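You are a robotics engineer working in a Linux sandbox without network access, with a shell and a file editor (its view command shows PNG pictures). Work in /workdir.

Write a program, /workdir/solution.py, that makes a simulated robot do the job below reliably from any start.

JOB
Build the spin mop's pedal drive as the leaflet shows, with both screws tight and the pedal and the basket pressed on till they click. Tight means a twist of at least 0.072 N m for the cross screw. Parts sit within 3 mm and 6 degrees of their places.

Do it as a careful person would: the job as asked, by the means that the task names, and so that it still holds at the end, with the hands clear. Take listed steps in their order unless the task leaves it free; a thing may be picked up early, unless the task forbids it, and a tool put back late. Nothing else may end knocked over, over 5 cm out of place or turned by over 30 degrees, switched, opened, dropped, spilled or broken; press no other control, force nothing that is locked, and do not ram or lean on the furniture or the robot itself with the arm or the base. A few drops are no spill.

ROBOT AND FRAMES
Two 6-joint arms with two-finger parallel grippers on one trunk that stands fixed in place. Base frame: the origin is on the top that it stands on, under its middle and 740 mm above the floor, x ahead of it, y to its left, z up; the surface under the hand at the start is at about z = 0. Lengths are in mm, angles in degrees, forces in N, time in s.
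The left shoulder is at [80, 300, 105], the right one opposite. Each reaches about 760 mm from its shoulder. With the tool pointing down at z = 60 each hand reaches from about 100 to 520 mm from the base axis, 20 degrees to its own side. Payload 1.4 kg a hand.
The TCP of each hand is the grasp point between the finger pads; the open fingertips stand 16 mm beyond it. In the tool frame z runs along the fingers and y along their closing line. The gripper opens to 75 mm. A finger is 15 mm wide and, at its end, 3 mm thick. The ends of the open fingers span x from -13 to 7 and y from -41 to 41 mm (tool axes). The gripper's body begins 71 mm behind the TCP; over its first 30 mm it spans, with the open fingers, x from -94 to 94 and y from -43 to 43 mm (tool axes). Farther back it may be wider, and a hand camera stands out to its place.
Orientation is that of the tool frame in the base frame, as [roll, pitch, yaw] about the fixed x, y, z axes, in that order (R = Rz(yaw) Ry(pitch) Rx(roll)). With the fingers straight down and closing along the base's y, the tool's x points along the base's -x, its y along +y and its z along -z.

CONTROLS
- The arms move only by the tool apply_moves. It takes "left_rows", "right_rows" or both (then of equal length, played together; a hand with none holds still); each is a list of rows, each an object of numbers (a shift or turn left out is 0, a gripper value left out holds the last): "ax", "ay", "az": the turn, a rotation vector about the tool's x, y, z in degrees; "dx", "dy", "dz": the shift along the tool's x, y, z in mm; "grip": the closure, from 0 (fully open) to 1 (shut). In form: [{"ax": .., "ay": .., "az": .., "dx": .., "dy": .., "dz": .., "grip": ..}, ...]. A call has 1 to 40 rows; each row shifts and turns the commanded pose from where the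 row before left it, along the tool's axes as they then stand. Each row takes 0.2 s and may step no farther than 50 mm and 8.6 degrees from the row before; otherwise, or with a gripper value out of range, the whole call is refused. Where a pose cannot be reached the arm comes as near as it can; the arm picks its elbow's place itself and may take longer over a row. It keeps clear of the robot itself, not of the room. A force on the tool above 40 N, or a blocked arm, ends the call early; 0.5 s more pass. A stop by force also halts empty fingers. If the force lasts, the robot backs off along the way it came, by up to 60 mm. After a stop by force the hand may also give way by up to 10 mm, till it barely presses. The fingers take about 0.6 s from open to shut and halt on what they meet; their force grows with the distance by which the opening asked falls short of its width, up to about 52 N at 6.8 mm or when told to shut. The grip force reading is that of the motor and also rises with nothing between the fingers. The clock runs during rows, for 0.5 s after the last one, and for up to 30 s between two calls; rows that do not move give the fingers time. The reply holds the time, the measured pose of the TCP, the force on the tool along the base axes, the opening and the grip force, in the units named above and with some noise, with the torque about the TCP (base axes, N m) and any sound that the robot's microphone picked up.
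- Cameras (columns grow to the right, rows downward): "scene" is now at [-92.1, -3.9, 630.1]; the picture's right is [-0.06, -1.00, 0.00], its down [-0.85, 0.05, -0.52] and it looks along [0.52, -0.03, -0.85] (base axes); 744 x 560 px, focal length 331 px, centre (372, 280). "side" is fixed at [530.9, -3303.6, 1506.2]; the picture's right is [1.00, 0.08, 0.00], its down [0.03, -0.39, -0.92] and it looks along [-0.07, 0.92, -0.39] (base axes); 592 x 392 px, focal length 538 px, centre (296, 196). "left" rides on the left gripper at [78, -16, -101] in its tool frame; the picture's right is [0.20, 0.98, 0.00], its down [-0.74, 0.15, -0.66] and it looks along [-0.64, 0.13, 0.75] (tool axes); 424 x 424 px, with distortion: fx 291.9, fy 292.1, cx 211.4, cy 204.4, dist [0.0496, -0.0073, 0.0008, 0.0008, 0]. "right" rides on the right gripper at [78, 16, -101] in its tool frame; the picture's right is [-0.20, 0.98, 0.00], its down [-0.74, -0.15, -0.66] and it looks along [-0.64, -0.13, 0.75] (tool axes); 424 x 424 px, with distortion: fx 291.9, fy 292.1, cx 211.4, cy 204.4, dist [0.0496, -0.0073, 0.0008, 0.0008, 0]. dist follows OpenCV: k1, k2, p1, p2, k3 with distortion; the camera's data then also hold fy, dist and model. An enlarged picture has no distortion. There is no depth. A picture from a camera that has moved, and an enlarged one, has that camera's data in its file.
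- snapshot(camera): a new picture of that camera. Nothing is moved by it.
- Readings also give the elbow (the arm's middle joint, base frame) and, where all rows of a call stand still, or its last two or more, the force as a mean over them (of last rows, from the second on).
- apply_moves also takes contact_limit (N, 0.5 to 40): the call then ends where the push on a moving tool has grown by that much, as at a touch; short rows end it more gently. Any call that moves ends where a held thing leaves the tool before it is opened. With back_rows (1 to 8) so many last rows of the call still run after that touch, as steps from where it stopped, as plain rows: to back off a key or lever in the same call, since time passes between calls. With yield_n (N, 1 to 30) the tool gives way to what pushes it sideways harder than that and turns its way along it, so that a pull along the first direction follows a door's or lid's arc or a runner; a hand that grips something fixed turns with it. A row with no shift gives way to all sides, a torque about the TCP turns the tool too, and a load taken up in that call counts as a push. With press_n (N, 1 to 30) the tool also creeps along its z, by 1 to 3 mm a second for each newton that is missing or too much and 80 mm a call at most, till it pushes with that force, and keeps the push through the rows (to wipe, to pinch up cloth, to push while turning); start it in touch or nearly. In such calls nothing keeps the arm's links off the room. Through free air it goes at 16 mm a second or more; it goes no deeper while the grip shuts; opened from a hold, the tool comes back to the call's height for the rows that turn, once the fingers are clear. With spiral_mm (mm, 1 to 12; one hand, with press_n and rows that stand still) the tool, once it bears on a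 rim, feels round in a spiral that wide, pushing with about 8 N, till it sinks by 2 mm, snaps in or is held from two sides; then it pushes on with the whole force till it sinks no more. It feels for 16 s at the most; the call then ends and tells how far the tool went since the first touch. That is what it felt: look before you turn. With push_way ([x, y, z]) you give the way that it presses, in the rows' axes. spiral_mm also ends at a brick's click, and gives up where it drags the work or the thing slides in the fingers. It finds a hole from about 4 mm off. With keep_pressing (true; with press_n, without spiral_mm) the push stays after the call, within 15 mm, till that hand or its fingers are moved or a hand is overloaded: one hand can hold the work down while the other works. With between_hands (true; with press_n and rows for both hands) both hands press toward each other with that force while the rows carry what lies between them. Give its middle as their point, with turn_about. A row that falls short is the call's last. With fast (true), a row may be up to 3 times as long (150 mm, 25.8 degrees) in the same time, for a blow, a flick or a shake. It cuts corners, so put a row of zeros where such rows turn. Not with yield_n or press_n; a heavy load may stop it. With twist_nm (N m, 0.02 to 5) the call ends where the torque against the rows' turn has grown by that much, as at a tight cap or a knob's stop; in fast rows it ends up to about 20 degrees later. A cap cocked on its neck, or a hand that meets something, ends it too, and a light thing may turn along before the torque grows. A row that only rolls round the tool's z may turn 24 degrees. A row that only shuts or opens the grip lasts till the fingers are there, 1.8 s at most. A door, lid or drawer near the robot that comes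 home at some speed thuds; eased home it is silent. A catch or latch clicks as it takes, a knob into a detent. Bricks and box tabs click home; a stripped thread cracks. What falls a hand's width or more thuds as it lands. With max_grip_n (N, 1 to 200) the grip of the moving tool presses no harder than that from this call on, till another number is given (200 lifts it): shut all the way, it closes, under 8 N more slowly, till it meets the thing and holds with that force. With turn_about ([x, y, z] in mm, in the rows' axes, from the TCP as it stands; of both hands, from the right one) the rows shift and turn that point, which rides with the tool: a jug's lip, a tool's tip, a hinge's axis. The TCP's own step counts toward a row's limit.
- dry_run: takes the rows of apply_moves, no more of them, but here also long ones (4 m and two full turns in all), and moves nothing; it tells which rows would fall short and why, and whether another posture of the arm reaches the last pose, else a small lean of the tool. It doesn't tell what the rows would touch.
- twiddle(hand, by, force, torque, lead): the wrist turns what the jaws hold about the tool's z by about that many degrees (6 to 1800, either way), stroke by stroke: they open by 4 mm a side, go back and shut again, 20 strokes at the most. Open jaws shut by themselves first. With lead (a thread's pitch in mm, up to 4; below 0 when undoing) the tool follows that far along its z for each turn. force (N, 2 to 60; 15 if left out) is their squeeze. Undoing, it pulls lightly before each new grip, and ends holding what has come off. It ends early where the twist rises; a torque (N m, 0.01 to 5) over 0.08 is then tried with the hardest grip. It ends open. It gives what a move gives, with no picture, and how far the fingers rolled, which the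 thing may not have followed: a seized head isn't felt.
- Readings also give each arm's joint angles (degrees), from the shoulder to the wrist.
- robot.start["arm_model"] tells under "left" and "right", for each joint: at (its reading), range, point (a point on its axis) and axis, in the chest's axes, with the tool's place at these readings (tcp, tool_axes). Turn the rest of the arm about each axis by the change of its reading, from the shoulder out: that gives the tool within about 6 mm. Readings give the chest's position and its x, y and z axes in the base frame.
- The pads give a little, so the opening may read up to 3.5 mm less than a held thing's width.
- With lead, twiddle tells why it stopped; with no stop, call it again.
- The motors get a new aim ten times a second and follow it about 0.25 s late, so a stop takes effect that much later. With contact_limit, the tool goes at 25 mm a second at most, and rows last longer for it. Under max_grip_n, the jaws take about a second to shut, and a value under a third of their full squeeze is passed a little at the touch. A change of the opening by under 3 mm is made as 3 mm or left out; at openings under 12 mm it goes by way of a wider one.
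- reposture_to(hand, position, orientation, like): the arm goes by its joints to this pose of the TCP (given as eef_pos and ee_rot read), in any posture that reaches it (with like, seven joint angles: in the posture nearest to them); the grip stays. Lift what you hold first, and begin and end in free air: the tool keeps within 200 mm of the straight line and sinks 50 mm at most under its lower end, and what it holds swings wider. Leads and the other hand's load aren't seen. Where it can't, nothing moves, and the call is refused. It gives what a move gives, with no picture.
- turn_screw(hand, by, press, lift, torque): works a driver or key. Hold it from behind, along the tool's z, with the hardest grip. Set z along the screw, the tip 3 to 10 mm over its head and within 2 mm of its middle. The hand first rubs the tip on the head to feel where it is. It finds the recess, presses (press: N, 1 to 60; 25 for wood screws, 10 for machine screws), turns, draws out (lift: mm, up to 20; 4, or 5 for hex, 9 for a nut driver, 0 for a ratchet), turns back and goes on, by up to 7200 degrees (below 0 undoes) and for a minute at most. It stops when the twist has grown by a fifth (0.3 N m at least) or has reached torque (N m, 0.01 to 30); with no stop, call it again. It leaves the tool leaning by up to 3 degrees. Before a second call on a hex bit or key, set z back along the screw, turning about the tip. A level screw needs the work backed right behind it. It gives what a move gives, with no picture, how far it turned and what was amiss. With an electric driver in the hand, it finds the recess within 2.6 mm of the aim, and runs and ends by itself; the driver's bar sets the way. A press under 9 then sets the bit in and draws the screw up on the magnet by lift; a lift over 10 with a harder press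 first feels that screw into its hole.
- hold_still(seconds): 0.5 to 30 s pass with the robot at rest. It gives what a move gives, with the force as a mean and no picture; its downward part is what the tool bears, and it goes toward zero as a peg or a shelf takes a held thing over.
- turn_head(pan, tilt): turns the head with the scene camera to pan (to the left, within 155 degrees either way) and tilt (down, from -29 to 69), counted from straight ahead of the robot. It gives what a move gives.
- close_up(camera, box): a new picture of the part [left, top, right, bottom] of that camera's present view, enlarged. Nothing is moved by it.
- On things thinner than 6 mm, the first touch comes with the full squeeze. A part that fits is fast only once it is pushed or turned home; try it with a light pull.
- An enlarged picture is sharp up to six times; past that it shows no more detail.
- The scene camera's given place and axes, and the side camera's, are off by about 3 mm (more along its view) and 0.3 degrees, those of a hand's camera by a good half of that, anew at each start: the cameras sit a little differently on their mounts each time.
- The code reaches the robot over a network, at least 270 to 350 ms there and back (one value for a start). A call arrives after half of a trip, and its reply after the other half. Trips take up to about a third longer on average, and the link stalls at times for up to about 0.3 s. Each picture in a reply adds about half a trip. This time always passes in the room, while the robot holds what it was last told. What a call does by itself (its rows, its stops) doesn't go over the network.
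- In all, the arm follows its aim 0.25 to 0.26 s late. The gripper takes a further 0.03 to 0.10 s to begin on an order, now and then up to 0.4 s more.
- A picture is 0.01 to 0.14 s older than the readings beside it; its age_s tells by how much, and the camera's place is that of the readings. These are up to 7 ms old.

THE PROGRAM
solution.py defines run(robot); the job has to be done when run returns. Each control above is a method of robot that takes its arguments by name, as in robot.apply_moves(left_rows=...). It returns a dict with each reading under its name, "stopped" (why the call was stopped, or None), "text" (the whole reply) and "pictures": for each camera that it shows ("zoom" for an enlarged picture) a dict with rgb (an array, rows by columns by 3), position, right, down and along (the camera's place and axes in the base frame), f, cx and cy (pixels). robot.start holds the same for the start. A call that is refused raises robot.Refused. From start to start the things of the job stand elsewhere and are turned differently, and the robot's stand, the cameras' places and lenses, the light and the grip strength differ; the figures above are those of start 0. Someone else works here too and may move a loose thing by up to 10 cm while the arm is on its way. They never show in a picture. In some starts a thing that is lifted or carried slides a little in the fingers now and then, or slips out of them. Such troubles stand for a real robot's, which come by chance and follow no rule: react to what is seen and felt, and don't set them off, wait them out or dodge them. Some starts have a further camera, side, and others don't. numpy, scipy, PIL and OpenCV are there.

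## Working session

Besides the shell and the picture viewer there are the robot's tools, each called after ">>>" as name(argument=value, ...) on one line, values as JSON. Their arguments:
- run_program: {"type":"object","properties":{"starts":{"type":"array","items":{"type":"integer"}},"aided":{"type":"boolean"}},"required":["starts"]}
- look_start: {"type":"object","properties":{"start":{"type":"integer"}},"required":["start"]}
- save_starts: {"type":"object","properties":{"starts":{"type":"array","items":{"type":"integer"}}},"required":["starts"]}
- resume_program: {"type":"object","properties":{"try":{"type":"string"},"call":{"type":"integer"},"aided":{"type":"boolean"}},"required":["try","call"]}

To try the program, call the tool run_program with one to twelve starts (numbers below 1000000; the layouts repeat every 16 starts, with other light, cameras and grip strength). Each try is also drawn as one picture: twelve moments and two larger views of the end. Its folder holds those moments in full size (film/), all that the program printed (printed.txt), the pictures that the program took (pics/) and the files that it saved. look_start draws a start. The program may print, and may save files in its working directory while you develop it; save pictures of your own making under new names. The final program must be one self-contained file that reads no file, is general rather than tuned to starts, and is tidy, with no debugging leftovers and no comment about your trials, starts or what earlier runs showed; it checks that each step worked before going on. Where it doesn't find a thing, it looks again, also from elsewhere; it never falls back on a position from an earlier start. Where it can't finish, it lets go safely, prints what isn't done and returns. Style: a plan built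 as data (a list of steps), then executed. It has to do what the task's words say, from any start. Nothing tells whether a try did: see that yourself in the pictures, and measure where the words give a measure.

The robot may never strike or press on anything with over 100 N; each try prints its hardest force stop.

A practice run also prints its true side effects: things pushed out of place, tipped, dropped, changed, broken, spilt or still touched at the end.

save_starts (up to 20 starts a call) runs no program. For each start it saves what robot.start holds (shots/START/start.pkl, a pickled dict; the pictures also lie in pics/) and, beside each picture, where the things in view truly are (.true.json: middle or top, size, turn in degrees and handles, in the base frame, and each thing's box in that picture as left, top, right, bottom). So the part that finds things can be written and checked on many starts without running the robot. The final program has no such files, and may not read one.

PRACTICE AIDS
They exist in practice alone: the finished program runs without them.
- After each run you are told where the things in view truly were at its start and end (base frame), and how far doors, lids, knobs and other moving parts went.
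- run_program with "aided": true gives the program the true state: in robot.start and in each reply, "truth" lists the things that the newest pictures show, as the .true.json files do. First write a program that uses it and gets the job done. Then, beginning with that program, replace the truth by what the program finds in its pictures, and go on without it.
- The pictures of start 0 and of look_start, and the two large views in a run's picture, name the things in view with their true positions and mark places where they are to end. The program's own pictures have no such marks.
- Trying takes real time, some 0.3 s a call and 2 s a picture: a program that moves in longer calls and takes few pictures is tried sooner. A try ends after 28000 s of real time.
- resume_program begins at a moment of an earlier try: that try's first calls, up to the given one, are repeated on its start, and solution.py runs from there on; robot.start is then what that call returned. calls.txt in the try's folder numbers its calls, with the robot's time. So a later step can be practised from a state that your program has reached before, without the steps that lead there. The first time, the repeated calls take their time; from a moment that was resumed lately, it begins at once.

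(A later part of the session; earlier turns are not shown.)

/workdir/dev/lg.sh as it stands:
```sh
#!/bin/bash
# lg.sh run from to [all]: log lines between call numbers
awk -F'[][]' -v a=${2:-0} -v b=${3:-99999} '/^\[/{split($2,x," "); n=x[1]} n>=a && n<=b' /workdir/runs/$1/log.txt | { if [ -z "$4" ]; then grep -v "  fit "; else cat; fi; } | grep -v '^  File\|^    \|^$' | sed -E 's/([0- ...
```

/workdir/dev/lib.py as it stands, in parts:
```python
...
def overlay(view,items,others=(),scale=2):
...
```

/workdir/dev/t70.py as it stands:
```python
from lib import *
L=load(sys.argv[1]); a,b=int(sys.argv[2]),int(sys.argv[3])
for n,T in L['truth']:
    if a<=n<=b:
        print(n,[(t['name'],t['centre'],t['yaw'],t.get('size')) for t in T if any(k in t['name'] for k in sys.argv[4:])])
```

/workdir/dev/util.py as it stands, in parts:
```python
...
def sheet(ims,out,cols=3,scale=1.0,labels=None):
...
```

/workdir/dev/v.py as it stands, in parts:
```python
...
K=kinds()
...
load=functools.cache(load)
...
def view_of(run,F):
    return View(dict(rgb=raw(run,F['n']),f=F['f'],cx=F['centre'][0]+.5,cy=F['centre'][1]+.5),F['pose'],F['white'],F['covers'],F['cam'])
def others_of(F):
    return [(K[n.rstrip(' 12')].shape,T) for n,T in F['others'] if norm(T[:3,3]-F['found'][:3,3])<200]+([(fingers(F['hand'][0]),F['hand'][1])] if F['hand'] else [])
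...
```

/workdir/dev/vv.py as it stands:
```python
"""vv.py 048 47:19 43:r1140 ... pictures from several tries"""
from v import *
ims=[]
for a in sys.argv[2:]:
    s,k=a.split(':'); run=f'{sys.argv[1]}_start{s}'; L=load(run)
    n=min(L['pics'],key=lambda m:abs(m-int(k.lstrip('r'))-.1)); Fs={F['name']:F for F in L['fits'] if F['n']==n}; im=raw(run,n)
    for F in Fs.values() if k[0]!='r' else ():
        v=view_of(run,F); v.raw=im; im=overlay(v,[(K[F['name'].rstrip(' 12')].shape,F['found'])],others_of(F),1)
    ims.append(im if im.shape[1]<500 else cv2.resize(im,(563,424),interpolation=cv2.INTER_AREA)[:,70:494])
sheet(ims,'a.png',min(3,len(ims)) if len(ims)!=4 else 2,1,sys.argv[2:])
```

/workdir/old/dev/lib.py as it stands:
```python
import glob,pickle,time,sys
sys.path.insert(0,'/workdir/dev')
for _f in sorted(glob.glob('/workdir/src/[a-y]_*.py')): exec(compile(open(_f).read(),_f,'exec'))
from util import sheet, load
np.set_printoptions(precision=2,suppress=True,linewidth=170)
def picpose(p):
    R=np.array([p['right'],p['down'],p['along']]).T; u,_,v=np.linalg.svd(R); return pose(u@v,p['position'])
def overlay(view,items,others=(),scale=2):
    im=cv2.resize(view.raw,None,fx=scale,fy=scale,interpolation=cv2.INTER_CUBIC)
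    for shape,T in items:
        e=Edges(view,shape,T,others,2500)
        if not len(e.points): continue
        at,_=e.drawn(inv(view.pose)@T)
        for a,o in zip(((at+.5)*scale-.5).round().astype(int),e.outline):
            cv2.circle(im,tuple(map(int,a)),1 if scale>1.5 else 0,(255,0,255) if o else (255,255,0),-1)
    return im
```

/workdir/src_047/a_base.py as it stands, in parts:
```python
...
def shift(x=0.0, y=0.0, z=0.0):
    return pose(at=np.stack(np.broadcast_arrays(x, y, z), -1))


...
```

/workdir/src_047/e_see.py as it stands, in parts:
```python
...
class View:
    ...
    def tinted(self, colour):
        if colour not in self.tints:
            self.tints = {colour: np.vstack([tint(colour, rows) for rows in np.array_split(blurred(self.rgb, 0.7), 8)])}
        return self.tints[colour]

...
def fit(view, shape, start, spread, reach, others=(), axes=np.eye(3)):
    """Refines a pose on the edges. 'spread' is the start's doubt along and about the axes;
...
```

```bash
cd /workdir && dev/lg.sh 048_start46 360 368 all; cd dev; python vv.py 048 46:366 32:539 34:527 35:525; python t70.py 048_start46 340 470 cover housing | cut -c1-200
```

```text
[360 507s] closed 15.4
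[362 509s] fit left cover (held) 1.00/0.94 sh0.49 d [-0.5 0.1 0.5] r [ 0.1 -0.1 -0.2]
[365 513s] fit left cover (held) 1.00/0.94 sh0.49 d [-0.1 -0. -0. ] r [-0.2 0. -0.1]
[366 513s] fit left housing 0.52/0.74 sh0.38 d [-6.8 -1.4 0.3] r [ 0. 0.1 -0.1]
[366 513s] fit left housing 0.53/0.73 sh0.38 d [-0. 0.1 0.1] r [ 0. 0. -0.]
[366 513s] fit left housing 0.67/0.64 sh0.38 d [-7.7 -0.9 0.2] r [ 0.2 -0.9 1.2]
[367 518s] cover left tilt 14.76 q [-37. 32. -26. -14. -7. -23.]
341 [('gear housing', [358.0, 24.0, 18.0], -58.0, [172.0, 152.0, 36.0]), ('gear cover', [382.0, 422.0, 19.0], -86.0, [172.0, 94.0, 38.0])]
346 [('gear housing', [358.0, 24.0, 18.0], -58.0, [172.0, 152.0, 36.0]), ('gear cover', [382.0, 422.0, 19.0], -86.0, [172.0, 94.0, 38.0])]
347 [('gear housing', [358.0, 24.0, 18.0], -58.0, [172.0, 152.0, 36.0]), ('gear cover', [382.0, 422.0, 19.0], -86.0, [172.0, 94.0, 38.0])]
351 [('gear housing', [358.0, 24.0, 18.0], -58.0, [172.0, 152.0, 36.0]), ('gear cover', [382.0, 422.0, 19.0], -86.0, [172.0, 94.0, 38.0])]
353 [('gear housing', [358.0, 24.0, 18.0], -58.0, [172.0, 152.0, 36.0]), ('gear cover', [382.0, 422.0, 19.0], -86.0, [172.0, 94.0, 38.0])]
362 [('gear housing', [358.0, 24.0, 18.0], -58.0, [172.0, 152.0, 36.0]), ('gear cover', [381.0, 422.0, 41.0], -86.0, [172.0, 94.0, 38.0])]
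365 [('gear housing', [358.0, 24.0, 18.0], -58.0, [172.0, 152.0, 36.0]), ('gear cover', [464.0, 177.0, 107.0], -58.0, [172.0, 94.0, 38.0])]
366 [('gear housing', [358.0, 24.0, 18.0], -58.0, [172.0, 152.0, 36.0]), ('gear cover', [464.0, 177.0, 107.0], -58.0, [172.0, 94.0, 38.0])]
383 [('gear housing', [358.0, 24.0, 18.0], -58.0, [172.0, 152.0, 36.0]), ('gear cover', [376.0, 39.0, 75.0], -59.0, [172.0, 94.0, 38.0])]
394 [('gear housing', [358.0, 24.0, 18.0], -58.0, [172.0, 152.0, 36.0]), ('gear cover', [376.0, 39.0, 70.0], -58.0, [172.0, 94.0, 38.0])]
405 [('gear housing', [358.0, 24.0, 18.0], -58.0, [172.0, 152.0, 36.0]), ('gear cover', [377.0, 38.0, 70.0], -58.0, [172.0, 94.0, 38.0])]
416 [('gear housing', [358.0, 24.0, 18.0], -58.0, [172.0, 152.0, 36.0]), ('gear cover', [376.0, 40.0, 73.0], -58.0, [172.0, 94.0, 38.0])]
461 [('gear housing', [358.0, 23.0, 18.0], -60.0, [172.0, 152.0, 36.0]), ('gear cover', [384.0, 37.0, 35.0], -62.0, [172.0, 94.0, 38.0])]
465 [('gear housing', [358.0, 23.0, 18.0], -60.0, [172.0, 152.0, 36.0]), ('gear cover', [384.0, 37.0, 35.0], -62.0, [172.0, 94.0, 38.0])]
469 [('gear housing', [358.0, 23.0, 18.0], -60.0, [172.0, 152.0, 36.0]), ('gear cover', [384.0, 37.0, 35.0], -62.0, [172.0, 94.0, 38.0])]
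```

View /workdir/pics/a.png

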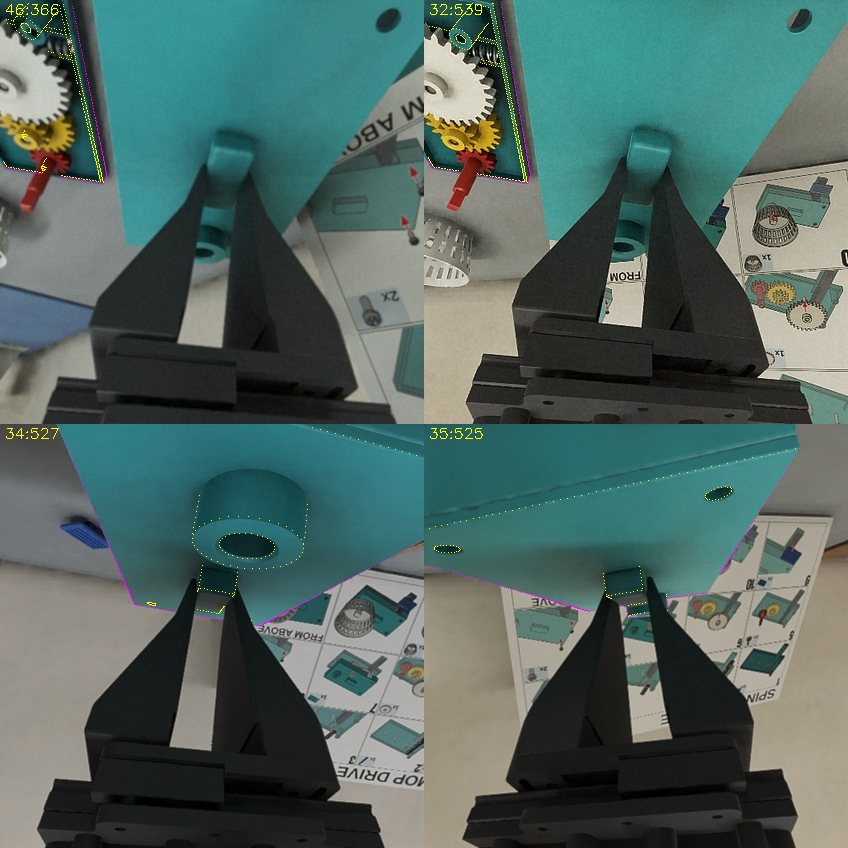

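```bash
cd /workdir && cat src/e_see.py; cat dev/vv.py
```

```text
# ---------------------------------------------------------------- pictures

def tint(colour, rgb):
    """How much white-balanced pixels (the table is 1, 1, 1) look like the colour, from 0 to 1."""
    r, g, b = rgb[..., 0], rgb[..., 1], rgb[..., 2]
    level = (r + g + b) / 3 + 0.05
    pale = np.clip((0.5 - (rgb.max(-1) - rgb.min(-1)) / level) / 0.2, 0, 1)
    if colour == "teal":
        value = (np.minimum(g, b + 0.1 * level) - r - 1.5 * np.maximum(0, b - g - 0.12 * level)) / level / 0.55
    elif colour == "yellow":
        value = (np.minimum(r, g / 0.8) - b) / level / 0.9 * np.clip((g / (r + 0.01) - 0.66) / 0.08, 0, 1)
    elif colour == "wood":
        value = (r - b) / level / 0.55 * np.clip((g / (r + 0.01) - 0.48) / 0.08, 0, 1)
    elif colour == "red":
        value = (r - 1.35 * np.maximum(g, b)) / level / 0.7
    elif colour == "blue":
        value = (b - np.maximum(r, 1.15 * g)) / level / 0.45
    elif colour == "black":
        value = (0.85 - level) / 0.4 * pale
    elif colour == "handle":
        value = tint("red", rgb) + tint("black", rgb)
    else:
        value = (level - 0.85) / 0.6 * pale
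    return np.clip(value, 0, 1)


def sample(image, pixels):
    """Bilinear values of the image at a grid of pixels."""
    grid = pixels.astype(np.float32)
    return cv2.remap(image, grid[..., 0], grid[..., 1], cv2.INTER_LINEAR, borderMode=cv2.BORDER_REPLICATE)


def blurred(image, sigma):
    return cv2.GaussianBlur(image, (0, 0), sigma)


def slopes(image):
    return [cv2.Sobel(image, cv2.CV_32F, 1 - k, k, scale=1 / 8) for k in (0, 1)]


def level_and_chroma(rgb):
    r, g, b = cv2.split(rgb)
    return (r + g + b) / 3, cv2.max(cv2.max(r, g), b) - cv2.min(cv2.min(r, g), b)


class View:
    """An undistorted picture with its lens; 'pose' is the best guess of where the camera stood."""

    def __init__(self, picture, where, white=None, covers=(), camera=None):
        self.raw, self.camera = picture["rgb"], camera
        self.f, self.centre = float(picture["f"]), np.array([picture["cx"], picture["cy"]]) - 0.5
        self.size = np.array(self.raw.shape[1::-1])
        self.pose, self.covers = where, covers
        self.white = self.table_colour() if white is None else white
        self.rgb = self.raw.astype(np.float32) / self.white.astype(np.float32)
        self.tints, self.levels = {}, {}

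    def table_colour(self):
        """The commonest grey that is not dark."""
        pixels = cv2.blur(self.raw, (5, 5))[::4, ::4].reshape(-1, 3).astype(float)
        grey = pixels[(np.ptp(pixels, axis=1) < 0.22 * pixels.mean(1)) & (pixels.mean(1) > 75)]
        return np.median(grey, axis=0) if len(grey) > 50 else np.full(3, 135.0)

    @cached_property
    def grain(self):
        """The slope that mere noise gives."""
        return float(np.median(norm(np.dstack(slopes(blurred(self.rgb[-560:, -744:], 0.9)))[::3, ::3], axis=2)))

    @cached_property
    def free(self):
        """The pixels that none of the covering outlines (the robot's own body) takes."""
        mask = np.ones(self.raw.shape[:2], np.uint8)
        for points in self.covers:
            ahead = points[points[:, 2] > 10]
            if len(ahead) > 2:
                cv2.fillConvexPoly(mask, cv2.convexHull(self.pixel(ahead).clip(-2e4, 2e4).round().astype(np.int32)), 0)
        return mask

    @cached_property
    def speckle(self):
        """Small grey marks on grey ground, as bare metal makes them."""
        level, chroma = level_and_chroma(blurred(self.rgb, 0.7))
        grey = chroma < 0.3 * level + 0.03
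        ground, chroma = level_and_chroma(cv2.medianBlur(self.raw, 31) / self.white.astype(np.float32))
        return np.clip(np.abs(level / (ground + 0.02) - 1) / 0.25 - 0.15, 0, 1) * (grey & (chroma < 0.25 * ground))

    @cached_property
    def strange(self):
        """The pixels that show neither the bare table nor a shadow on it."""
        level, chroma = level_and_chroma(blurred(self.rgb, 1.2))
        return cv2.morphologyEx(((chroma > 0.22 * level) | (level < 0.42)).astype(np.uint8), cv2.MORPH_OPEN, np.ones((3, 3)))

    def tinted(self, colour):
        if colour not in self.tints:
            self.tints = {colour: np.vstack([tint(colour, rows) for rows in np.array_split(blurred(self.rgb, 0.7), 8)])}
        return self.tints[colour]

    def features(self, colour, scale):
        """At a reduced scale: the edges' direction (as a doubled angle) and the slope of the tint."""
        if (colour, scale) not in self.levels:
            small = cv2.resize(self.rgb, None, fx=scale, fy=scale, interpolation=cv2.INTER_AREA)
            gx, gy = slopes(blurred(small, 0.6))
            strength = (gx * gx + gy * gy).sum(2)
            layers = [layer.sum(2) / (strength + 0.04 ** 2) for layer in (gx * gx - gy * gy, 2 * gx * gy)]
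            layers += [-3 * g for g in slopes(tint(colour, small))] if colour else [0 * strength] * 2
            free = cv2.resize(self.free, small.shape[1::-1], interpolation=cv2.INTER_NEAREST)
            self.levels[colour, scale] = blurred(np.dstack(layers) * free[..., None], 0.7)
        return self.levels[colour, scale]

    def pixel(self, local):
        return self.centre + self.f * local[..., :2] / np.maximum(local[..., 2:], 1.0)

    def project(self, points):
        return self.pixel(carry(inv(self.pose), points))

    def ball(self, centre, radius):
        """The middle and the radius, in pixels, of a ball."""
        local = carry(inv(self.pose), centre)
        return self.pixel(local), radius * self.f * norm(local) / max(local[2], 30) ** 2

    def around(self, centre, radius):
        """The part of the view that shows a ball."""
        middle, reach = self.ball(centre, radius)
        (left, top), (right, bottom) = (middle + [[-reach - 16], [reach + 16]]).clip(0, self.size).astype(int)
        cx, cy = self.centre + 0.5 - [left, top]
        return View({"rgb": self.raw[top:bottom, left:right], "f": self.f, "cx": cx, "cy": cy}, self.pose, self.white, self.covers, self.camera)

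    def rays(self, pixels):
        offsets = (np.asarray(pixels, float) - self.centre) / self.f
        return np.concatenate([offsets, np.ones_like(offsets[..., :1])], -1) @ self.pose[:3, :3].T

    def on_level(self, pixels, z):
        ways = self.rays(pixels)
        return self.pose[:3, 3] + ways * ((z - self.pose[2, 3]) / np.minimum(ways[..., 2:], -1e-3))

    def is_near(self, points):
        """Whether the camera can judge what is at these points; those of the hands are short-sighted."""
        return norm(points - self.pose[:3, 3], axis=-1) < (440 if self.camera in SIDES else np.inf)

    def shows(self, pixels, margin=3):
        column, row = np.moveaxis(pixels.round().clip(0, self.size - 1).astype(int), -1, 0)
        return ((pixels > margin) & (pixels < self.size - 1 - margin)).all(-1) & (self.free[row, column] > 0)


class Edges:
    """The edge points of a shape at the pose T that a view shows, given other things that may hide them."""

    def __init__(self, view, shape, T, others=(), most=500):
        self.view, self.shape = view, shape
        points, tangents, n1, n2, kind = shape.marks
        eye = carry(inv(T), view.pose[:3, 3])
        ways = unit(eye - points)
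        f1, f2 = (n1 * ways).sum(1), (n2 * ways).sum(1)
        contour = np.where(kind == WIRE, True, (f1 * f2 < 0) & (kind != OPENING))
        use = contour | np.where(kind == OPENING, f2 > 0.2, (f1 > 0) & (f2 > 0) & (kind == SHARP))
        use &= np.abs((tangents * ways).sum(1)) < 0.97
        pick = np.flatnonzero(use)
        pick = pick[np.linspace(0, len(pick) - 1, min(len(pick), 3 * most)).astype(int)]
        points, tangents, n1, n2, kind, ways, contour = (x[pick] for x in (points, tangents, n1, n2, kind, ways, contour))
        outward = unit(np.cross(tangents, ways))
        outward *= np.sign(np.where(kind == WIRE, n1[:, 2], (outward * (n1 + n2)).sum(1)) + 1e-9)[:, None]
        points = points + outward * np.abs(n1[:, 2:]) * (kind == WIRE)[:, None]
        lifted = points + 0.12 * outward * contour[:, None] + 0.3 * ways
        shown = ~shape.hides(lifted, ways)
        whole = shown.sum()
        shown &= view.shows(view.project(carry(T, points)))
        for other, place in others:
            into = inv(place) @ T
            shown[shown] = ~other.hides(carry(into, lifted[shown]), ways[shown] @ into[:3, :3].T)
        self.share = shown.sum() / max(whole, 1)
        keep = np.flatnonzero(shown)
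        keep = keep[np.linspace(0, len(keep) - 1, min(len(keep), most)).astype(int)]
        self.index = pick[keep]
        self.points, self.tangents, self.outward = points[keep], tangents[keep], outward[keep]
        gap = 0.2 + 2.5 * norm(eye - shape.centre) / view.f
        self.outline = contour[keep] & ~shape.hides(self.points + gap * self.outward + 60 * ways[keep], -ways[keep])

    def drawn(self, local):
        """Pixels and outward normals of the points, with the shape at this pose in the camera's frame."""
        at = self.view.pixel(carry(local, self.points))
        along = self.view.pixel(carry(local, self.points + 0.1 * self.tangents)) - at
        normal = unit(along[:, ::-1] * [1, -1])
        out = self.view.pixel(carry(local, self.points + 0.1 * self.outward)) - at
        return at, normal * np.sign((normal * out).sum(1) + 1e-12)[:, None]

    def search(self, local, reach):
        """Looks along each point's normal for the picture's edge: its pixel, the normal and a weight."""
        at, normal = self.drawn(local)
        steps = np.arange(-np.ceil(reach) - 4, np.ceil(reach) + 4.1, 0.5)
        line = at[:, None] + normal[:, None] * steps[:, None]
        side = (normal[:, ::-1] * [1, -1])[:, None]
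        colours = sum(sample(self.view.rgb, line + k * side) for k in (-1, 0, 1)) / 3
        slope = norm(gaussian_filter1d(colours, 1.6, axis=1, order=1), axis=2) * 2
        score = slope / (slope + 0.12)
        if self.shape.colour:
            own = sample(self.view.tinted(self.shape.colour), line)
            inner, outer = np.roll(own, 5, 1), np.roll(own, -5, 1)
            change = np.clip(inner - outer, 0, 1)
            score *= np.where(self.outline[:, None], 0.15 + 0.85 * change, 0.1 + 0.4 * np.maximum(inner, outer))
        peak = (slope >= np.roll(slope, 1, 1)) & (slope > np.roll(slope, -1, 1)) & (np.abs(steps) <= reach)
        best = np.argmax(score * peak * np.exp(-0.5 * (steps / (0.7 * reach)) ** 2), axis=1).clip(1, len(steps) - 2)
        rows = np.arange(len(at))
        left, mid, right = slope[rows, best - 1], slope[rows, best], slope[rows, best + 1]
        offset = steps[best] + 0.25 * np.clip((right - left) / np.maximum(2 * mid - left - right, 1e-6), -2, 2)
        found = at + normal * offset[:, None]
        clear = peak[rows, best] & (mid > max(0.012, 2.2 * min(self.view.grain, 0.015))) & self.view.shows(found, 2)
        return found, normal, score[rows, best] * clear

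    def terms(self, local, found, normal, weight, spread):
        """Normal equations for a twist of the shape in its own frame, and the points' misses in pixels."""
        p = carry(local, self.points)
        miss = ((found - self.view.pixel(p)) * normal).sum(1)
        pull = np.c_[normal, -(normal * p[:, :2]).sum(1) / p[:, 2]] * (self.view.f / p[:, 2:]) @ local[:3, :3]
        J = np.c_[pull, np.cross(self.points, pull)]
        w = weight * np.clip(1 - (miss / spread) ** 2, 0, 1) ** 2
        return (J.T * w) @ J, J.T @ (w * miss), miss


@dataclass
class Fit:
    """A shape fitted to a picture: its pose, the share of its outline and of all its edges that the picture
    bears out, the share of them that is in sight, and the information on the pose."""
    view: View
    pose: np.ndarray
    outline: float = 0.0
    edges: float = 0.0
    share: float = 0.0
    information: np.ndarray = field(default_factory=lambda: np.zeros((6, 6)))

    def __post_init__(self):
        self.local = inv(self.view.pose) @ self.pose
        self.merit = (self.outline + self.edges) / 2

    def covariance(self, shape):
        """The doubt of the pose, with that which flaws of the shape add, most of all to its distance."""
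        depth = (inv(self.local)[:3, 3] - shape.centre) * shape.flaw / shape.radius
        flaws = np.diag(np.r_[[0.1] * 3, [shape.flaw / shape.radius] * 3] ** 2) + np.pad(np.outer(depth, depth), (0, 3))
        return np.linalg.inv(self.information + np.diag(doubt(100, 60) ** -2)) + flaws


def stiffness_of(shape, T, spread, axes):
    """The information on a twist of the shape at T, given the doubt of its middle along and about the axes."""
    into = adjoint(pose(axes.T @ T[:3, :3]) @ pose(at=-shape.centre))
    return into.T @ np.diag(1 / spread ** 2) @ into


def fit(view, shape, start, spread, reach, others=(), axes=np.eye(3)):
    """Refines a pose on the edges. 'spread' is the start's doubt along and about the axes;
    'reach' is how far, in mm, the edges are sought at first."""
    stiffness, T = stiffness_of(shape, start, spread, axes), start
    for stage, share in enumerate((1, 0.7, 0.45, 0.25, 0.12, 0, 0)):
        if stage in (0, 2, 5):
            edges = Edges(view, shape, T, others)
            if len(edges.points) < 12:
                return Fit(view, start)
        local = inv(view.pose) @ T
        pixels = max(2.5, min(45, share * reach * view.f / max(carry(local, shape.centre)[2], 50)))
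        found, normal, weight = edges.search(local, pixels)
        trust = min(1, 150 / len(weight)) / (0.15 * pixels) ** 2
        for narrow in (1.6, 1.0, 0.7):
            H, push, miss = edges.terms(inv(view.pose) @ T, found, normal, weight * trust, narrow * pixels)
            T = T @ from_twist(np.linalg.solve(H + stiffness, push - stiffness @ to_twist(inv(start) @ T)))
    borne = (np.abs(miss) < 1.3) & (weight > 0.03)
    outline = (borne & (weight > 0.05))[edges.outline].mean() if edges.outline.sum() > 12 else borne.mean()
    return Fit(view, T, outline, borne.mean(), edges.share, H)


def sweep(view, shape, T, reach, others=(), level=True):
    """Slides the shape's edges over the picture by up to 'reach' mm. Gives the best score and the pose there,
    at the same height or, if not 'level', at the same distance."""
    edges = Edges(view, shape, T, others, 250)
    if len(edges.points) < 12:
        return 0.0, T
    local = inv(view.pose) @ T
    middle = carry(local, shape.centre)
    scale = 2 ** (np.round(2 * np.log2(min(1, max(middle[2], 50) / (view.f * shape.grain * 0.8)))) / 2)
    at, normal = edges.drawn(local)
    at = ((at + 0.5) * scale - 0.5).round().astype(int)
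    low, span = at.min(0), int(reach * view.f / max(middle[2], 50) * scale) + 1
    template = np.zeros((*(at.max(0) - low + 1)[::-1], 4), np.float32)
    nx, ny = normal.T
    np.add.at(template, tuple((at - low).T[::-1]), np.c_[nx * nx - ny * ny, 2 * nx * ny, normal * edges.outline[:, None]])
    window = cv2.warpAffine(view.features(shape.colour, scale), np.float32([[1, 0, span - low[0]], [0, 1, span - low[1]]]),
                            (template.shape[1] + 2 * span, template.shape[0] + 2 * span), flags=cv2.INTER_NEAREST)
    _, score, _, best = cv2.minMaxLoc(cv2.matchTemplate(window, template, cv2.TM_CCORR) / len(at))
    pixel, centre = view.pixel(middle) + (np.array(best) - span) / scale, carry(T, shape.centre)
    there = view.on_level(pixel, centre[2]) if level else view.pose[:3, 3] + view.rays(pixel) * middle[2]
    return score, pose(at=there - centre) @ T


def locate(view, shape, starts, reach, spread, others=(), axes=np.eye(3), level=True):
    """The best fit of a shape from several start poses, each of which may be off by 'reach' mm."""
    swept = sorted((sweep(view, shape, T, reach, others, level) for T in starts), key=lambda s: -s[0])
    if reach > 15:
        near = carry(swept[0][1], shape.centre)
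        swept = [sweep(view, shape, pose(at=near - carry(T, shape.centre)) @ T, 0.3 * shape.radius + 3, others, level) for T in starts]
        swept.sort(key=lambda s: -s[0])
    fits = [fit(view, shape, T, spread, 1.5 * shape.grain + 0.03 * shape.radius, others, axes) for T in [starts[0]] + [T for _, T in swept[:3]]]
    return max(fits, key=lambda f: f.merit * min(1, 0.5 + f.share / 0.3) + 0.02 * (f is fits[0]))


"""vv.py 048 47:19 43:r1140 ... pictures from several tries"""
from v import *
ims=[]
for a in sys.argv[2:]:
    s,k=a.split(':'); run=f'{sys.argv[1]}_start{s}'; L=load(run)
    n=min(L['pics'],key=lambda m:abs(m-int(k.lstrip('r'))-.1)); Fs={F['name']:F for F in L['fits'] if F['n']==n}; im=raw(run,n)
    for F in Fs.values() if k[0]!='r' else ():
        v=view_of(run,F); v.raw=im; im=overlay(v,[(K[F['name'].rstrip(' 12')].shape,F['found'])],others_of(F),1)
    ims.append(im if im.shape[1]<500 else cv2.resize(im,(563,424),interpolation=cv2.INTER_AREA)[:,70:494])
sheet(ims,'a.png',min(3,len(ims)) if len(ims)!=4 else 2,1,sys.argv[2:])
```

```bash
cd /workdir/dev && cat v.py | head -30; cat > t71.py <<'E'
from v import *
run='048_start46'; L=load(run); F=[F for F in L['fits'] if F['n']==366][0]
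v=view_of(run,F); S=K['housing'].shape; T=F['starts'][0]; o=others_of(F)
print(F['reach'],F['spread'])
for dx in (-9,-6,-3,0,3):
  for dy in (-6,-3,0,3,6):
    f=fit(v,S,shift(dx,dy)@T,F['spread'],1.5*S.grain+.03*S.radius,o); print(dx,dy,round(f.outline,2),round(f.edges,2),(f.pose-T)[:3,3])
E
python t71.py
```

```text
"""v.py run n1 n2 ... : pictures with the last fit drawn (prefix r = raw)"""
from lib import *
from PIL import Image
K=kinds()
import functools
load=functools.cache(load)
def raw(run,n): return cv2.imdecode(load(run)['pics'][n],1) if 'pics' in load(run) else np.array(Image.open(f'/workdir/runs/{run}/pics/{mapped(run,n)}').convert('RGB'))
def mapped(run,n):
    cs=[int(l.split()[0]) for l in open(f'/workdir/runs/{run}/calls.txt') if 'close_up' in l]
    return sorted(f.split('/')[-1] for f in glob.glob(f'/workdir/runs/{run}/pics/*zoom.png'))[cs.index(n)]
def view_of(run,F):
    return View(dict(rgb=raw(run,F['n']),f=F['f'],cx=F['centre'][0]+.5,cy=F['centre'][1]+.5),F['pose'],F['white'],F['covers'],F['cam'])
def others_of(F):
    return [(K[n.rstrip(' 12')].shape,T) for n,T in F['others'] if norm(T[:3,3]-F['found'][:3,3])<200]+([(fingers(F['hand'][0]),F['hand'][1])] if F['hand'] else [])
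if __name__=='__main__':
    run=sys.argv[1]; L=load(run); ims=[]; args=sys.argv[2:]
    for a in args:
        n=min(L['pics'],key=lambda m:abs(m-int(a.lstrip('r'))-.1)); Fs={F['name']:F for F in L['fits'] if F['n']==n}
        if a[0]=='r' or not Fs: im=raw(run,n)
        else:
            for k,F in enumerate(Fs.values()):
                v=view_of(run,F)
                if k: v.raw=im
                im=overlay(v,[(K[F['name'].rstrip(' 12')].shape,F['found'])],others_of(F),1)
        ims.append(im if im.shape[1]<500 else cv2.resize(im,(563,424),interpolation=cv2.INTER_AREA)[:,70:494])
    sheet(ims,'a.png',min(3,len(ims)) if len(ims)!=4 else 2,1,args)
8 [2.67 2.67 2.67 0.03 0.03 0.05]
-9 -6 0.62 0.58 [-9.34 -3.98  0.9 ]
-9 -3 0.66 0.59 [-9.54 -2.21  0.42]
-9 0 0.48 0.64 [-7.59  0.72  0.61]
-9 3 0.48 0.64 [-7.69  2.    1.85]
-9 6 0.45 0.59 [-9.15  5.01  2.58]
-6 -6 0.64 0.66 [-6.27 -4.08 -0.63]
-6 -3 0.47 0.73 [-6.77 -1.6   0.04]
-6 0 0.46 0.72 [-6.81 -1.19  0.48]
-6 3 0.47 0.72 [-6.91 -0.72  0.95]
-6 6 0.39 0.57 [-6.58  1.33  0.45]
-3 -6 0.51 0.68 [-5.87 -2.95  0.49]
-3 -3 0.49 0.69 [-6.16 -0.92  2.27]
-3 0 0.47 0.73 [-6.78 -1.38  0.27]
-3 3 0.4 0.56 [-6.24  2.23  2.8 ]
-3 6 0.37 0.56 [-5.9   2.49  1.41]
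0 -6 0.37 0.53 [-3.38 -7.99 -3.24]
0 -3 0.36 0.52 [-4.59 -4.09 -0.93]
0 0 0.39 0.55 [-5.04 -1.91  0.39]
0 3 0.49 0.5 [-4.3  -1.52 -1.77]
0 6 0.62 0.52 [4.7  7.64 0.28]
3 -6 0.36 0.52 [-2.3  -9.23 -2.59]
3 -3 0.38 0.54 [-3.45 -6.26 -1.76]
3 0 0.84 0.58 [2.05 3.47 0.42]
3 3 0.5 0.53 [7.37 8.34 1.15]
3 6 0.53 0.59 [7.   8.91 0.75]
```

```bash
cd /workdir/dev && cat > t71.py <<'E'
from v import *
run='048_start46'; L=load(run); Fs=[F for F in L['fits'] if F['n']==366]; F=Fs[0]
v=view_of(run,F); S=K['housing'].shape; T=F['starts'][0]; o=others_of(F)
print(v.white, v.rgb[100,110], v.rgb[150,90], v.rgb[200,80])
ims=[overlay(v,[(S,X)],o,3)[:660,:400] for X in (T,Fs[0]['found'],Fs[2]['found'])]
ims.append(cv2.resize((v.tinted('teal')*255).astype(np.uint8),None,fx=3,fy=3)[:660,:400,None].repeat(3,2))
sheet(ims,'a.png',4,1,['prior','0','2','tint'])
E
python t71.py
```

```text
[146. 153. 149.] [0.41 0.96 1.  ] [0.23 0.58 0.63] [0.93 0.93 0.94]
```

View /workdir/pics/a.png

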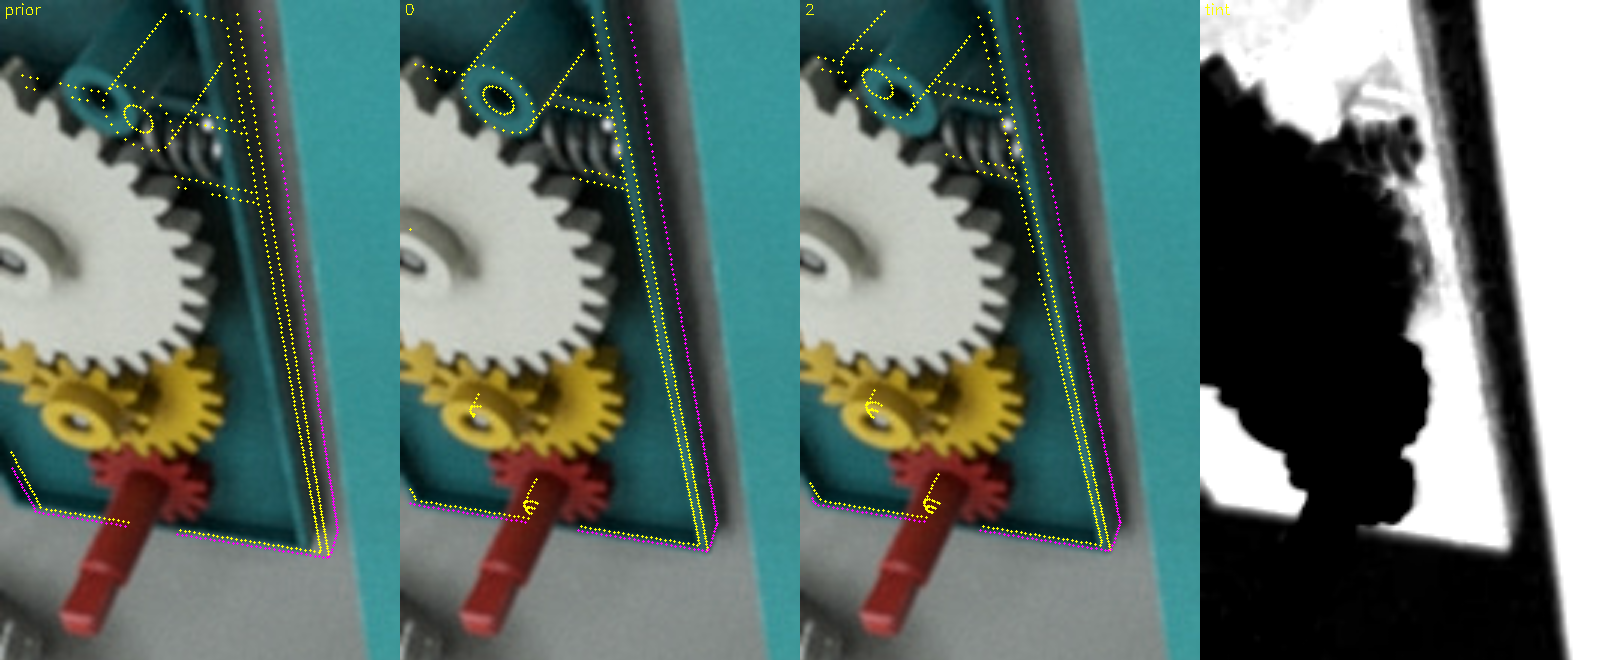

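```bash
cd /workdir && dev/lg.sh 048_start40 464 520 | grep -v settled;  dev/lg.sh 048_start40 576 626 | grep -v settled; dev/lg.sh 048_start46 420 461| grep -v settled; cd dev; python t70.py 048_start40 464 540 cover housing | cut -c1-200
```

```text
[466 670s] cover left tilt 15.81 q [-40. 31. -26. -14. -14. -45.]
[474 688s] lined up 33 [ 0.7 1.7 41.4 1.1 -0.7 0. ]
[477 693s] sunk 27.0 [ 1.3 2.1 34.1 0.6 -0.4 0.1] [-0.6 0.3 0.8]
[483 703s] lined up 33 [ 0.4 0.9 42.7 1. -1.2 0. ]
[488 710s] sunk 27.0 [-0.8 -0.2 24.3 -0.7 0.5 0.1] [-1.7 1.9 -0.8]
[492 717s] sunk -3 [-0.3 1.1 3.4 -0.3 0.5 0.1] [-4.6 4. 2.1]
[496 723s] sunk -3 [-0.1 0.8 3.2 -0. 0.4 1.1] [-1.9 1.2 3.9]
[500 729s] sunk -3 [-0.7 2.6 3.4 -0.2 0.3 -1.3] [-4.5 2.8 3.7]
[504 735s] sunk -3 [0.6 0.9 3.3 0.4 0. 2.2] [-1.8 2.1 4.9]
[508 741s] sunk -3 [ 0.8 5.4 3.2 0.4 -0.1 -2.5] [-7.8 3.6 3.8]
[512 748s] sunk -3 [ 2.8 2.6 3.1 1.1 -0.3 2.9] [-4.5 5.1 3.1]
[516 754s] sunk -3 [ 3.7 9.4 3.2 1. -0.3 -3.9] [-2.3 1. 4.9]
[516 754s] TROUBLE the housing has moved 
[576 855s] cover left tilt 15.68 q [-40. 37. -37. -13. -10. -28.]
[586 878s] lined up 33 [-1.6 -0.2 37.8 0.2 -0. 0.1]
[590 884s] sunk 27.0 [-1.8 -0.5 24.2 -0.7 1.5 0. ] [-2.8 2.5 -1.3]
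[594 891s] sunk -3 [ 0.9 -0.2 4.5 -0.2 0.3 0. ] [-1.1 0.9 5. ]
[598 896s] sunk -3 [ 1.2 -0.5 3.9 0. 0.3 0.8] [-3.9 4.6 3.5]
[602 902s] sunk -3 [ 1.5 0.9 4.4 0.1 0.4 -1.8] [-2.4 2.2 4.5]
[606 908s] sunk -3 [ 2.7 -1. 4. 0.7 0.3 1.7] [-3.7 3.2 3.2]
[610 915s] sunk -3 [ 3.1 2.4 4.2 0.8 0.2 -3.1] [ 1.6 -1.6 5.6]
[614 921s] sunk -3 [ 4.6 -2.4 4. 1.4 0.1 2.4] [-0.5 0.6 2.8]
[618 927s] sunk -3 [ 5.3 2.8 4.1 1.4 -0.2 -4.5] [ 1.1 -0.7 6.8]
[626 937s] under 0.99 12.35 13.70 0.26
[626 937s] === STATE 7 screw 1 wall 40.8
[626 937s] screw 1 direct 8.26 relay inf
[424 614s] sunk 27.0 [ 1.3 2.6 25.8 0.1 1.1 -0. ] [-2.6 2.2 -0.7]
[429 622s] sunk -3 [ 1.6 1.5 3.3 0.1 0.3 -0.1] [-2.7 2.1 3.5]
[433 628s] sunk -3 [2.8 1.7 3.2 0.4 0.4 1.1] [0.2 0.6 5.1]
[437 634s] sunk -3 [ 3.4 4.6 2.8 0.2 0.4 -1.6] [-2.9 1.5 3.2]
[441 640s] sunk -3 [4.4 2.2 3.4 0.5 0.5 1.9] [-3.3 4.4 2.9]
[445 646s] sunk -3 [ 4.5 5.3 2.9 0.1 0.6 -3. ] [-3.1 1.6 4.4]
[449 653s] sunk -3 [5.3 0.1 3. 0.3 0.7 2.8] [-3.1 3.3 4.2]
[453 659s] sunk -3 [ 4.9 5.7 3. 0.2 0.7 -4.1] [-6. 3.2 1.8]
[461 669s] under 0.52 15.54 17.16 2.00
464 [('gear housing', [344.0, 17.0, 18.0], -86.0, [172.0, 152.0, 36.0]), ('gear cover', [433.0, 121.0, 108.0], -87.0, [172.0, 94.0, 38.0])]
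465 [('gear housing', [344.0, 17.0, 18.0], -86.0, [172.0, 152.0, 36.0]), ('gear cover', [433.0, 121.0, 108.0], -87.0, [172.0, 94.0, 38.0])]
479 [('gear housing', [344.0, 17.0, 18.0], -86.0, [172.0, 152.0, 36.0]), ('gear cover', [375.0, 17.0, 76.0], -86.0, [172.0, 94.0, 38.0])]
522 [('gear housing', [353.0, 15.0, 18.0], -90.0, [172.0, 152.0, 36.0]), ('gear cover', [318.0, 281.0, 55.0], 20.0, [172.0, 94.0, 38.0])]
532 [('gear housing', [353.0, 15.0, 18.0], -90.0, [172.0, 152.0, 36.0]), ('gear cover', [321.0, 278.0, 19.0], 19.0, [172.0, 94.0, 38.0])]
536 [('gear housing', [353.0, 15.0, 18.0], -90.0, [172.0, 152.0, 36.0]), ('gear cover', [321.0, 278.0, 19.0], 19.0, [172.0, 94.0, 38.0])]
538 [('gear housing', [353.0, 15.0, 18.0], -90.0, [172.0, 152.0, 36.0]), ('gear cover', [321.0, 278.0, 19.0], 19.0, [172.0, 94.0, 38.0])]
```

```bash
cd /workdir && for r in runs/04[1-8]_start*; do x=$(sed -n '/STATE 6 cover/,/STATE 7 screw 1/p' $r/log.txt | grep -E "sunk -3|under|tilt" | sed -E 's/  +/ /g; s/.*sunk -3 \[ ?[^ ]+ [^ ]+ ([^ ]+) .*/\1/; s/.*under [0-9.]+ [0-9.]+ ([0-9]+\.[0-9]).*/U\1/; s/.*tilt ([0-9]+).*/| t\1:/' | tr '\n' ' '); [ -n "$x" ] && echo "${r#runs/} $x"; done
```

```text
042_start19 | t7: 1.2 
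042_start24 | t16: -0. 
043_start0 | t15: 0.3 
043_start10 | t15: -0.1 | t19: 
043_start14 | t15: 0.7 
043_start2 | t39: 6.4 5.1 3.7 3.3 2.4 2.2 1.9 
043_start3 | t7: 0.1 
043_start5 | t15: 0.8 | t38: 
043_start6 | t31: 5.7 5.6 5.9 6. 5.9 5.5 5.8 | t7: 
043_start9 | t23: 0.3 | t15: 
045_start0 | t16: 20.2 20.6 19.7 20.6 19.5 -0.3 | t16: 0.5 U13.2 
045_start1 | t31: 0.6 U13.7 
045_start10 | t15: 1.5 1.1 U13.7 | t20: 1.8 | t24: 2.8 
045_start12 | t1: 0.1 U13.1 | t7: 1.5 | t19: 2.8 
045_start13 | t24: -0.4 U13.6 | t14: 2.5 | t30: 2. 
045_start14 | t15: 0.7 U13.4 | t36: 
045_start15 | t7: 0.7 U12.5 | t47: 
045_start2 | t23: 2.5 2.5 2.7 2.6 -1.2 | t24: -0.1 U13.5 | t54: 
045_start3 | t0: 0.5 U13.2 
045_start5 | t15: 1.2 U13.9 | t38: 3.5 | t19: 2. 
045_start6 | t31: 0.5 U13.6 | t0: 1.6 | t13: 2.2 
045_start9 | t23: -0.6 U12.3 | t31: 2.5 | t24: 2. 
048_start32 | t15: 0. U13.6 
048_start33 | t31: 5.6 4.4 -0.1 U13.3 
048_start34 | t38: | t41: | t29: 1.7 0.6 U14.8 U15.0 U15.2 U14.8 U15.0 U14.8 | t0: 0.4 U13.4 
048_start35 | t46: | t44: | t23: 0.6 U13.5 
048_start36 | t2: 0.5 U13.3 
048_start38 | t31: 5.3 0.9 U13.1 
048_start39 | t1: -0.6 U13.4 
048_start40 | t15: 3.4 3.2 3.4 3.3 3.2 3.1 3.2 | t15: 4.5 3.9 4.4 4. 4.2 4. 4.1 U13.7 
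048_start42 | t0: 1.6 0.2 U13.0 
048_start43 | t39: 20.6 21.7 20.1 20. 20.3 20.4 10.5 | t38: | t41: 6. 6.2 4.5 5.7 4.8 11. 10.5 U16.6 U16.4 U16.5 U17.1 U16.6 U16.6 | t7: 1.7 -1.3 U13.6 
048_start46 | t14: 3.3 3.2 2.8 3.4 2.9 3. 3. U17.1 U17.5 U17.1 U16.7 U17.6 U17.2 | t23: 1. U13.2 
048_start47 | t22: 0.7 U12.9 
```

```bash
cd /workdir && cat dev/t66.py; dev/lg.sh 048_start46 530 660 all | grep -v settled | grep -n "" | sed -n '1,60p' | cut -d: -f2- | cut -c1-130
```

```text
from v import *
import re
ims=[];lab=[]
for s in (32,33,34,36,38,39,40,42,43,46,47):
    run=f'048_start{s}'; L=load(run); txt=open(f'/workdir/runs/{run}/log.txt').read()
    tr=dict(L['truth'])
    for m in re.finditer(r'\[(\d+) \d+s\] screw \d (\w+) tilt ([\d.]+)(.*?)(?=STATE|TROUBLE)',txt,re.S):
        sunk=re.findall(r'\[(\d+) \d+s\] sunk [\d.]+ (\[.*?\]) (\[.*?\])',m[4]); n=int(sunk[-1][0])
        F=next(F for F in L['fits'] if F['n']>n and F['name']=='cover'); v=view_of(run,F); T=F['hand'][1]
        p=v.project(carry(T,[0,0,16])); im=cv2.getRectSubPix(v.raw,(64,64),tuple(map(float,p))); ims.append(cv2.resize(im,(256,256),interpolation=cv2.INTER_CUBIC)); lab.append(f'{s} {F["n"]}')
        near=lambda k:min((t for t in tr[k] if t['name']=='cross screw'),key=lambda t:norm(t['centre']-carry(T,[0,0,16])),default={'centre':None})['centre']
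        k2=min(k for k in tr if k>F['n']+1)
        print(s,F['n'],m[2],'tx',T[2,0].round(2),len(sunk),sunk[-1][1:],near(F['n']),near(k2))
    load.cache_clear()
sheet(ims,'a.png',6,1,lab)
[530 786s] fit left cover 0.83/0.92 sh0.87 d [ 0.7 -0.9 0.3] r [-0.2 0.1 -0.4]
[530 786s] under 0.87 14.07 13.29 0.13
[530 786s] === STATE 7 screw 1 wall 36.4
[530 786s] screw 1 direct 8.66 relay inf
[534 791s] fit left screw 1 0.89/0.87 sh1.00 d [-0.1 -1.5 0.4] r [ 1.6 -2.9 4.3]
[538 796s] fit left screw 1 0.81/0.86 sh1.00 d [ 3.3 -0.1 -1.7] r [ 0.6 -2. 3.7]
[540 799s] fit left screw 1 0.83/0.89 sh1.00 d [-0.4 -3.6 -1.2] r [ 1.6 -0.3 6.2]
[547 811s] pick miss [ 0.37 -0.03 0.61]
[548 812s] closed 8.3
[550 814s] fit left screw 1 (held) 0.71/0.50 sh0.82 d [ 0.3 0.8 -0.8] r [-2. 7. -6.9]
[553 820s] fit left screw 1 (held) 0.91/0.53 sh0.78 d [ 0.8 1. -2.6] r [-6.1 -2.5 -6.3]
[554 820s] fit left cover 1.00/0.89 sh0.55 d [-0.9 -0.7 0.6] r [ 0.6 -0.3 0.1]
[554 820s] screw 1 left tilt 33.43 q [-49. 22. 9. -24. 32. -96.]
[556 824s] fit left cover 0.96/0.87 sh0.38 d [-0.3 0. 0.6] r [ 1. -0.8 -0. ]
[559 831s] lined up 9.2 [ 0.3 -0.7 14.1 -1. 0.7 0.1]
[568 844s] sunk 5.19 [ 2. 0.6 6.4 0.9 -0.5 -0.2] [-0.7 -0.6 4.1]
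[569 844s] fit left cover 0.93/0.85 sh0.36 d [ 0.6 0.3 -0.1] r [ 0.5 -0.6 -0.1]
[577 858s] fit left cover 0.90/0.95 sh0.80 d [0.6 0.1 0.4] r [-0.4 0.2 -0.2]
[578 858s] fit left screw 1 0.30/0.24 sh0.79 d [ 1.5 3.4 -0.7] r [ 0.6 -2. 3.1]
[582 865s] fit left cover 0.83/0.86 sh0.78 d [ 0.2 0.8 -0.5] r [0.2 0.1 0. ]
[583 865s] fit left screw 1 0.22/0.26 sh0.80 d [-0.4 -0.8 -1. ] r [-0.5 0.2 -0.3]
[587 875s] fit left cover 0.98/0.97 sh0.25 d [ 0.7 0.4 -0.1] r [0.2 0. 0. ]
[588 875s] fit left screw 1 0.42/0.45 sh0.79 d [-0.8 -2.3 -4.3] r [-3.5 4. 0.7]
[588 875s] TROUBLE the screw 1 is not seen in its place 
[590 878s] fit left cover 0.99/0.98 sh0.26 d [ 0.1 0.1 -0.3] r [ 0.2 -0. 0. ]
[591 878s] fit left screw 1 0.45/0.51 sh0.79 d [-1.2 -3.1 -3.2] r [-3. 4.2 0.8]
[595 883s] fit left cover 1.00/0.97 sh0.21 d [-0.6 -0.3 0.5] r [-0.2 0.6 0.1]
[596 883s] fit left screw 1 0.38/0.46 sh0.79 d [-2.8 -1.7 -1.7] r [-0.3 -1.3 0.8]
[600 888s] fit left cover 0.99/0.97 sh0.35 d [0.7 0.4 0.4] r [-0.4 0.5 -0.1]
[601 888s] fit left screw 1 0.42/0.40 sh0.95 d [-2. -1. 2.7] r [-2.6 -0.2 -0.2]
[601 888s] screw 1 direct 4.63 relay inf
[607 899s] fit right cover 0.97/0.85 sh0.31 d [-0.7 -0.9 0.2] r [ 0.4 -0.6 -0.5]
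[608 899s] fit right screw 1 0.19/0.16 sh0.88 d [ 1.2 0.6 -1.3] r [ 2.9 -3. -3. ]
[608 899s] TROUBLE the screw 1 is not where it was seen 
[617 907s] fit scene cover 0.96/0.91 sh0.98 d [-0.1 0.4 1.1] r [-0.2 0.2 0.2]
[618 907s] fit scene basket 0.95/0.70 sh1.00 d [-1.8 0.7 2.4] r [-0. 0. 0.5]
[619 907s] fit scene pedal 0.97/0.77 sh1.00 d [ 0.8 -0.7 -2.7] r [ 0. -0.9 0. ]
[620 907s] fit scene screwdriver 0.61/0.65 sh1.00 d [-1.6 -0.8 3.4] r [-0.9 0.1 -0.3]
[620 907s] fit scene screwdriver 0.58/0.65 sh1.00 d [-0.3 -0. 0.7] r [-0.4 0.1 -0.2]
[620 907s] fit scene screwdriver 0.61/0.65 sh1.00 d [-1.6 -0.8 3.4] r [-0.9 0.1 -0.3]
[621 907s] fit scene block 0.99/0.74 sh1.00 d [-0.4 0.2 0.9] r [0.3 0.2 0.1]
[622 907s] fit scene rest 0.92/0.94 sh1.00 d [ 3.4 2.8 -4.9] r [ 0.2 -0.2 -0.3]
[623 907s] fit scene screw 2 0.80/0.83 sh1.00 d [ 0.7 -0.6 -2.1] r [-1.1 0.5 1.3]
[634 923s] fit scene cover 0.98/0.93 sh0.97 d [-0. -0. 0.9] r [ 0. 0. -0.]
[635 923s] fit scene basket 0.96/0.65 sh0.39 d [0.2 0. 0.3] r [-0.3 0.1 -0.9]
[636 923s] fit scene pedal 0.97/0.76 sh1.00 d [ 0.8 -0.7 -2.8] r [ 0.1 -0.9 0. ]
[637 923s] fit scene screwdriver 0.59/0.64 sh0.63 d [-1. -0.9 1. ] r [-0.2 -0.2 0.4]
[637 923s] fit scene screwdriver 0.61/0.68 sh0.63 d [-0.9 0. 1.8] r [-0.9 -0.1 -0.4]
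[637 923s] fit scene screwdriver 0.59/0.64 sh0.63 d [-1. -0.9 1. ] r [-0.2 -0.2 0.4]
[638 923s] fit scene block 0.95/0.72 sh0.40 d [-0.5 0.1 1.1] r [-0. 0.7 0.1]
[651 943s] fit scene cover 0.98/0.93 sh0.97 d [-0.1 -0. 0.8] r [ 0. 0. -0.]
[652 943s] fit scene basket 0.93/0.68 sh1.00 d [-1.6 0.6 2.1] r [-0. 0. 0.2]
[653 943s] fit scene pedal 0.96/0.76 sh1.00 d [ 0.8 -0.7 -2.7] r [ 0. -0.8 -0. ]
[654 943s] fit scene screwdriver 0.61/0.64 sh1.00 d [-1.7 -0.7 3.1] r [-0.4 -0.3 -0.1]
[654 943s] fit scene screwdriver 0.60/0.65 sh1.00 d [-0.2 -0. 0.5] r [-0.4 -0.2 -0.2]
[654 943s] fit scene screwdriver 0.61/0.64 sh1.00 d [-1.7 -0.7 3.1] r [-0.4 -0.3 -0.1]
[655 943s] fit scene block 0.99/0.74 sh1.00 d [-0.4 0.1 0.7] r [0.3 0.2 0.1]
[656 943s] fit scene rest 0.91/0.93 sh1.00 d [ 3.4 2.6 -4.9] r [ 0.2 -0.2 -0.3]
[657 943s] fit scene screw 2 0.87/0.87 sh1.00 d [ 1.4 -1.2 -3. ] r [-1.5 0.6 0.6]
[657 943s] fit scene screw 1 0.71/0.61 sh1.00 d [ 3.5 6.5 -0. ] r [ 0.1 0. -134. ]
```

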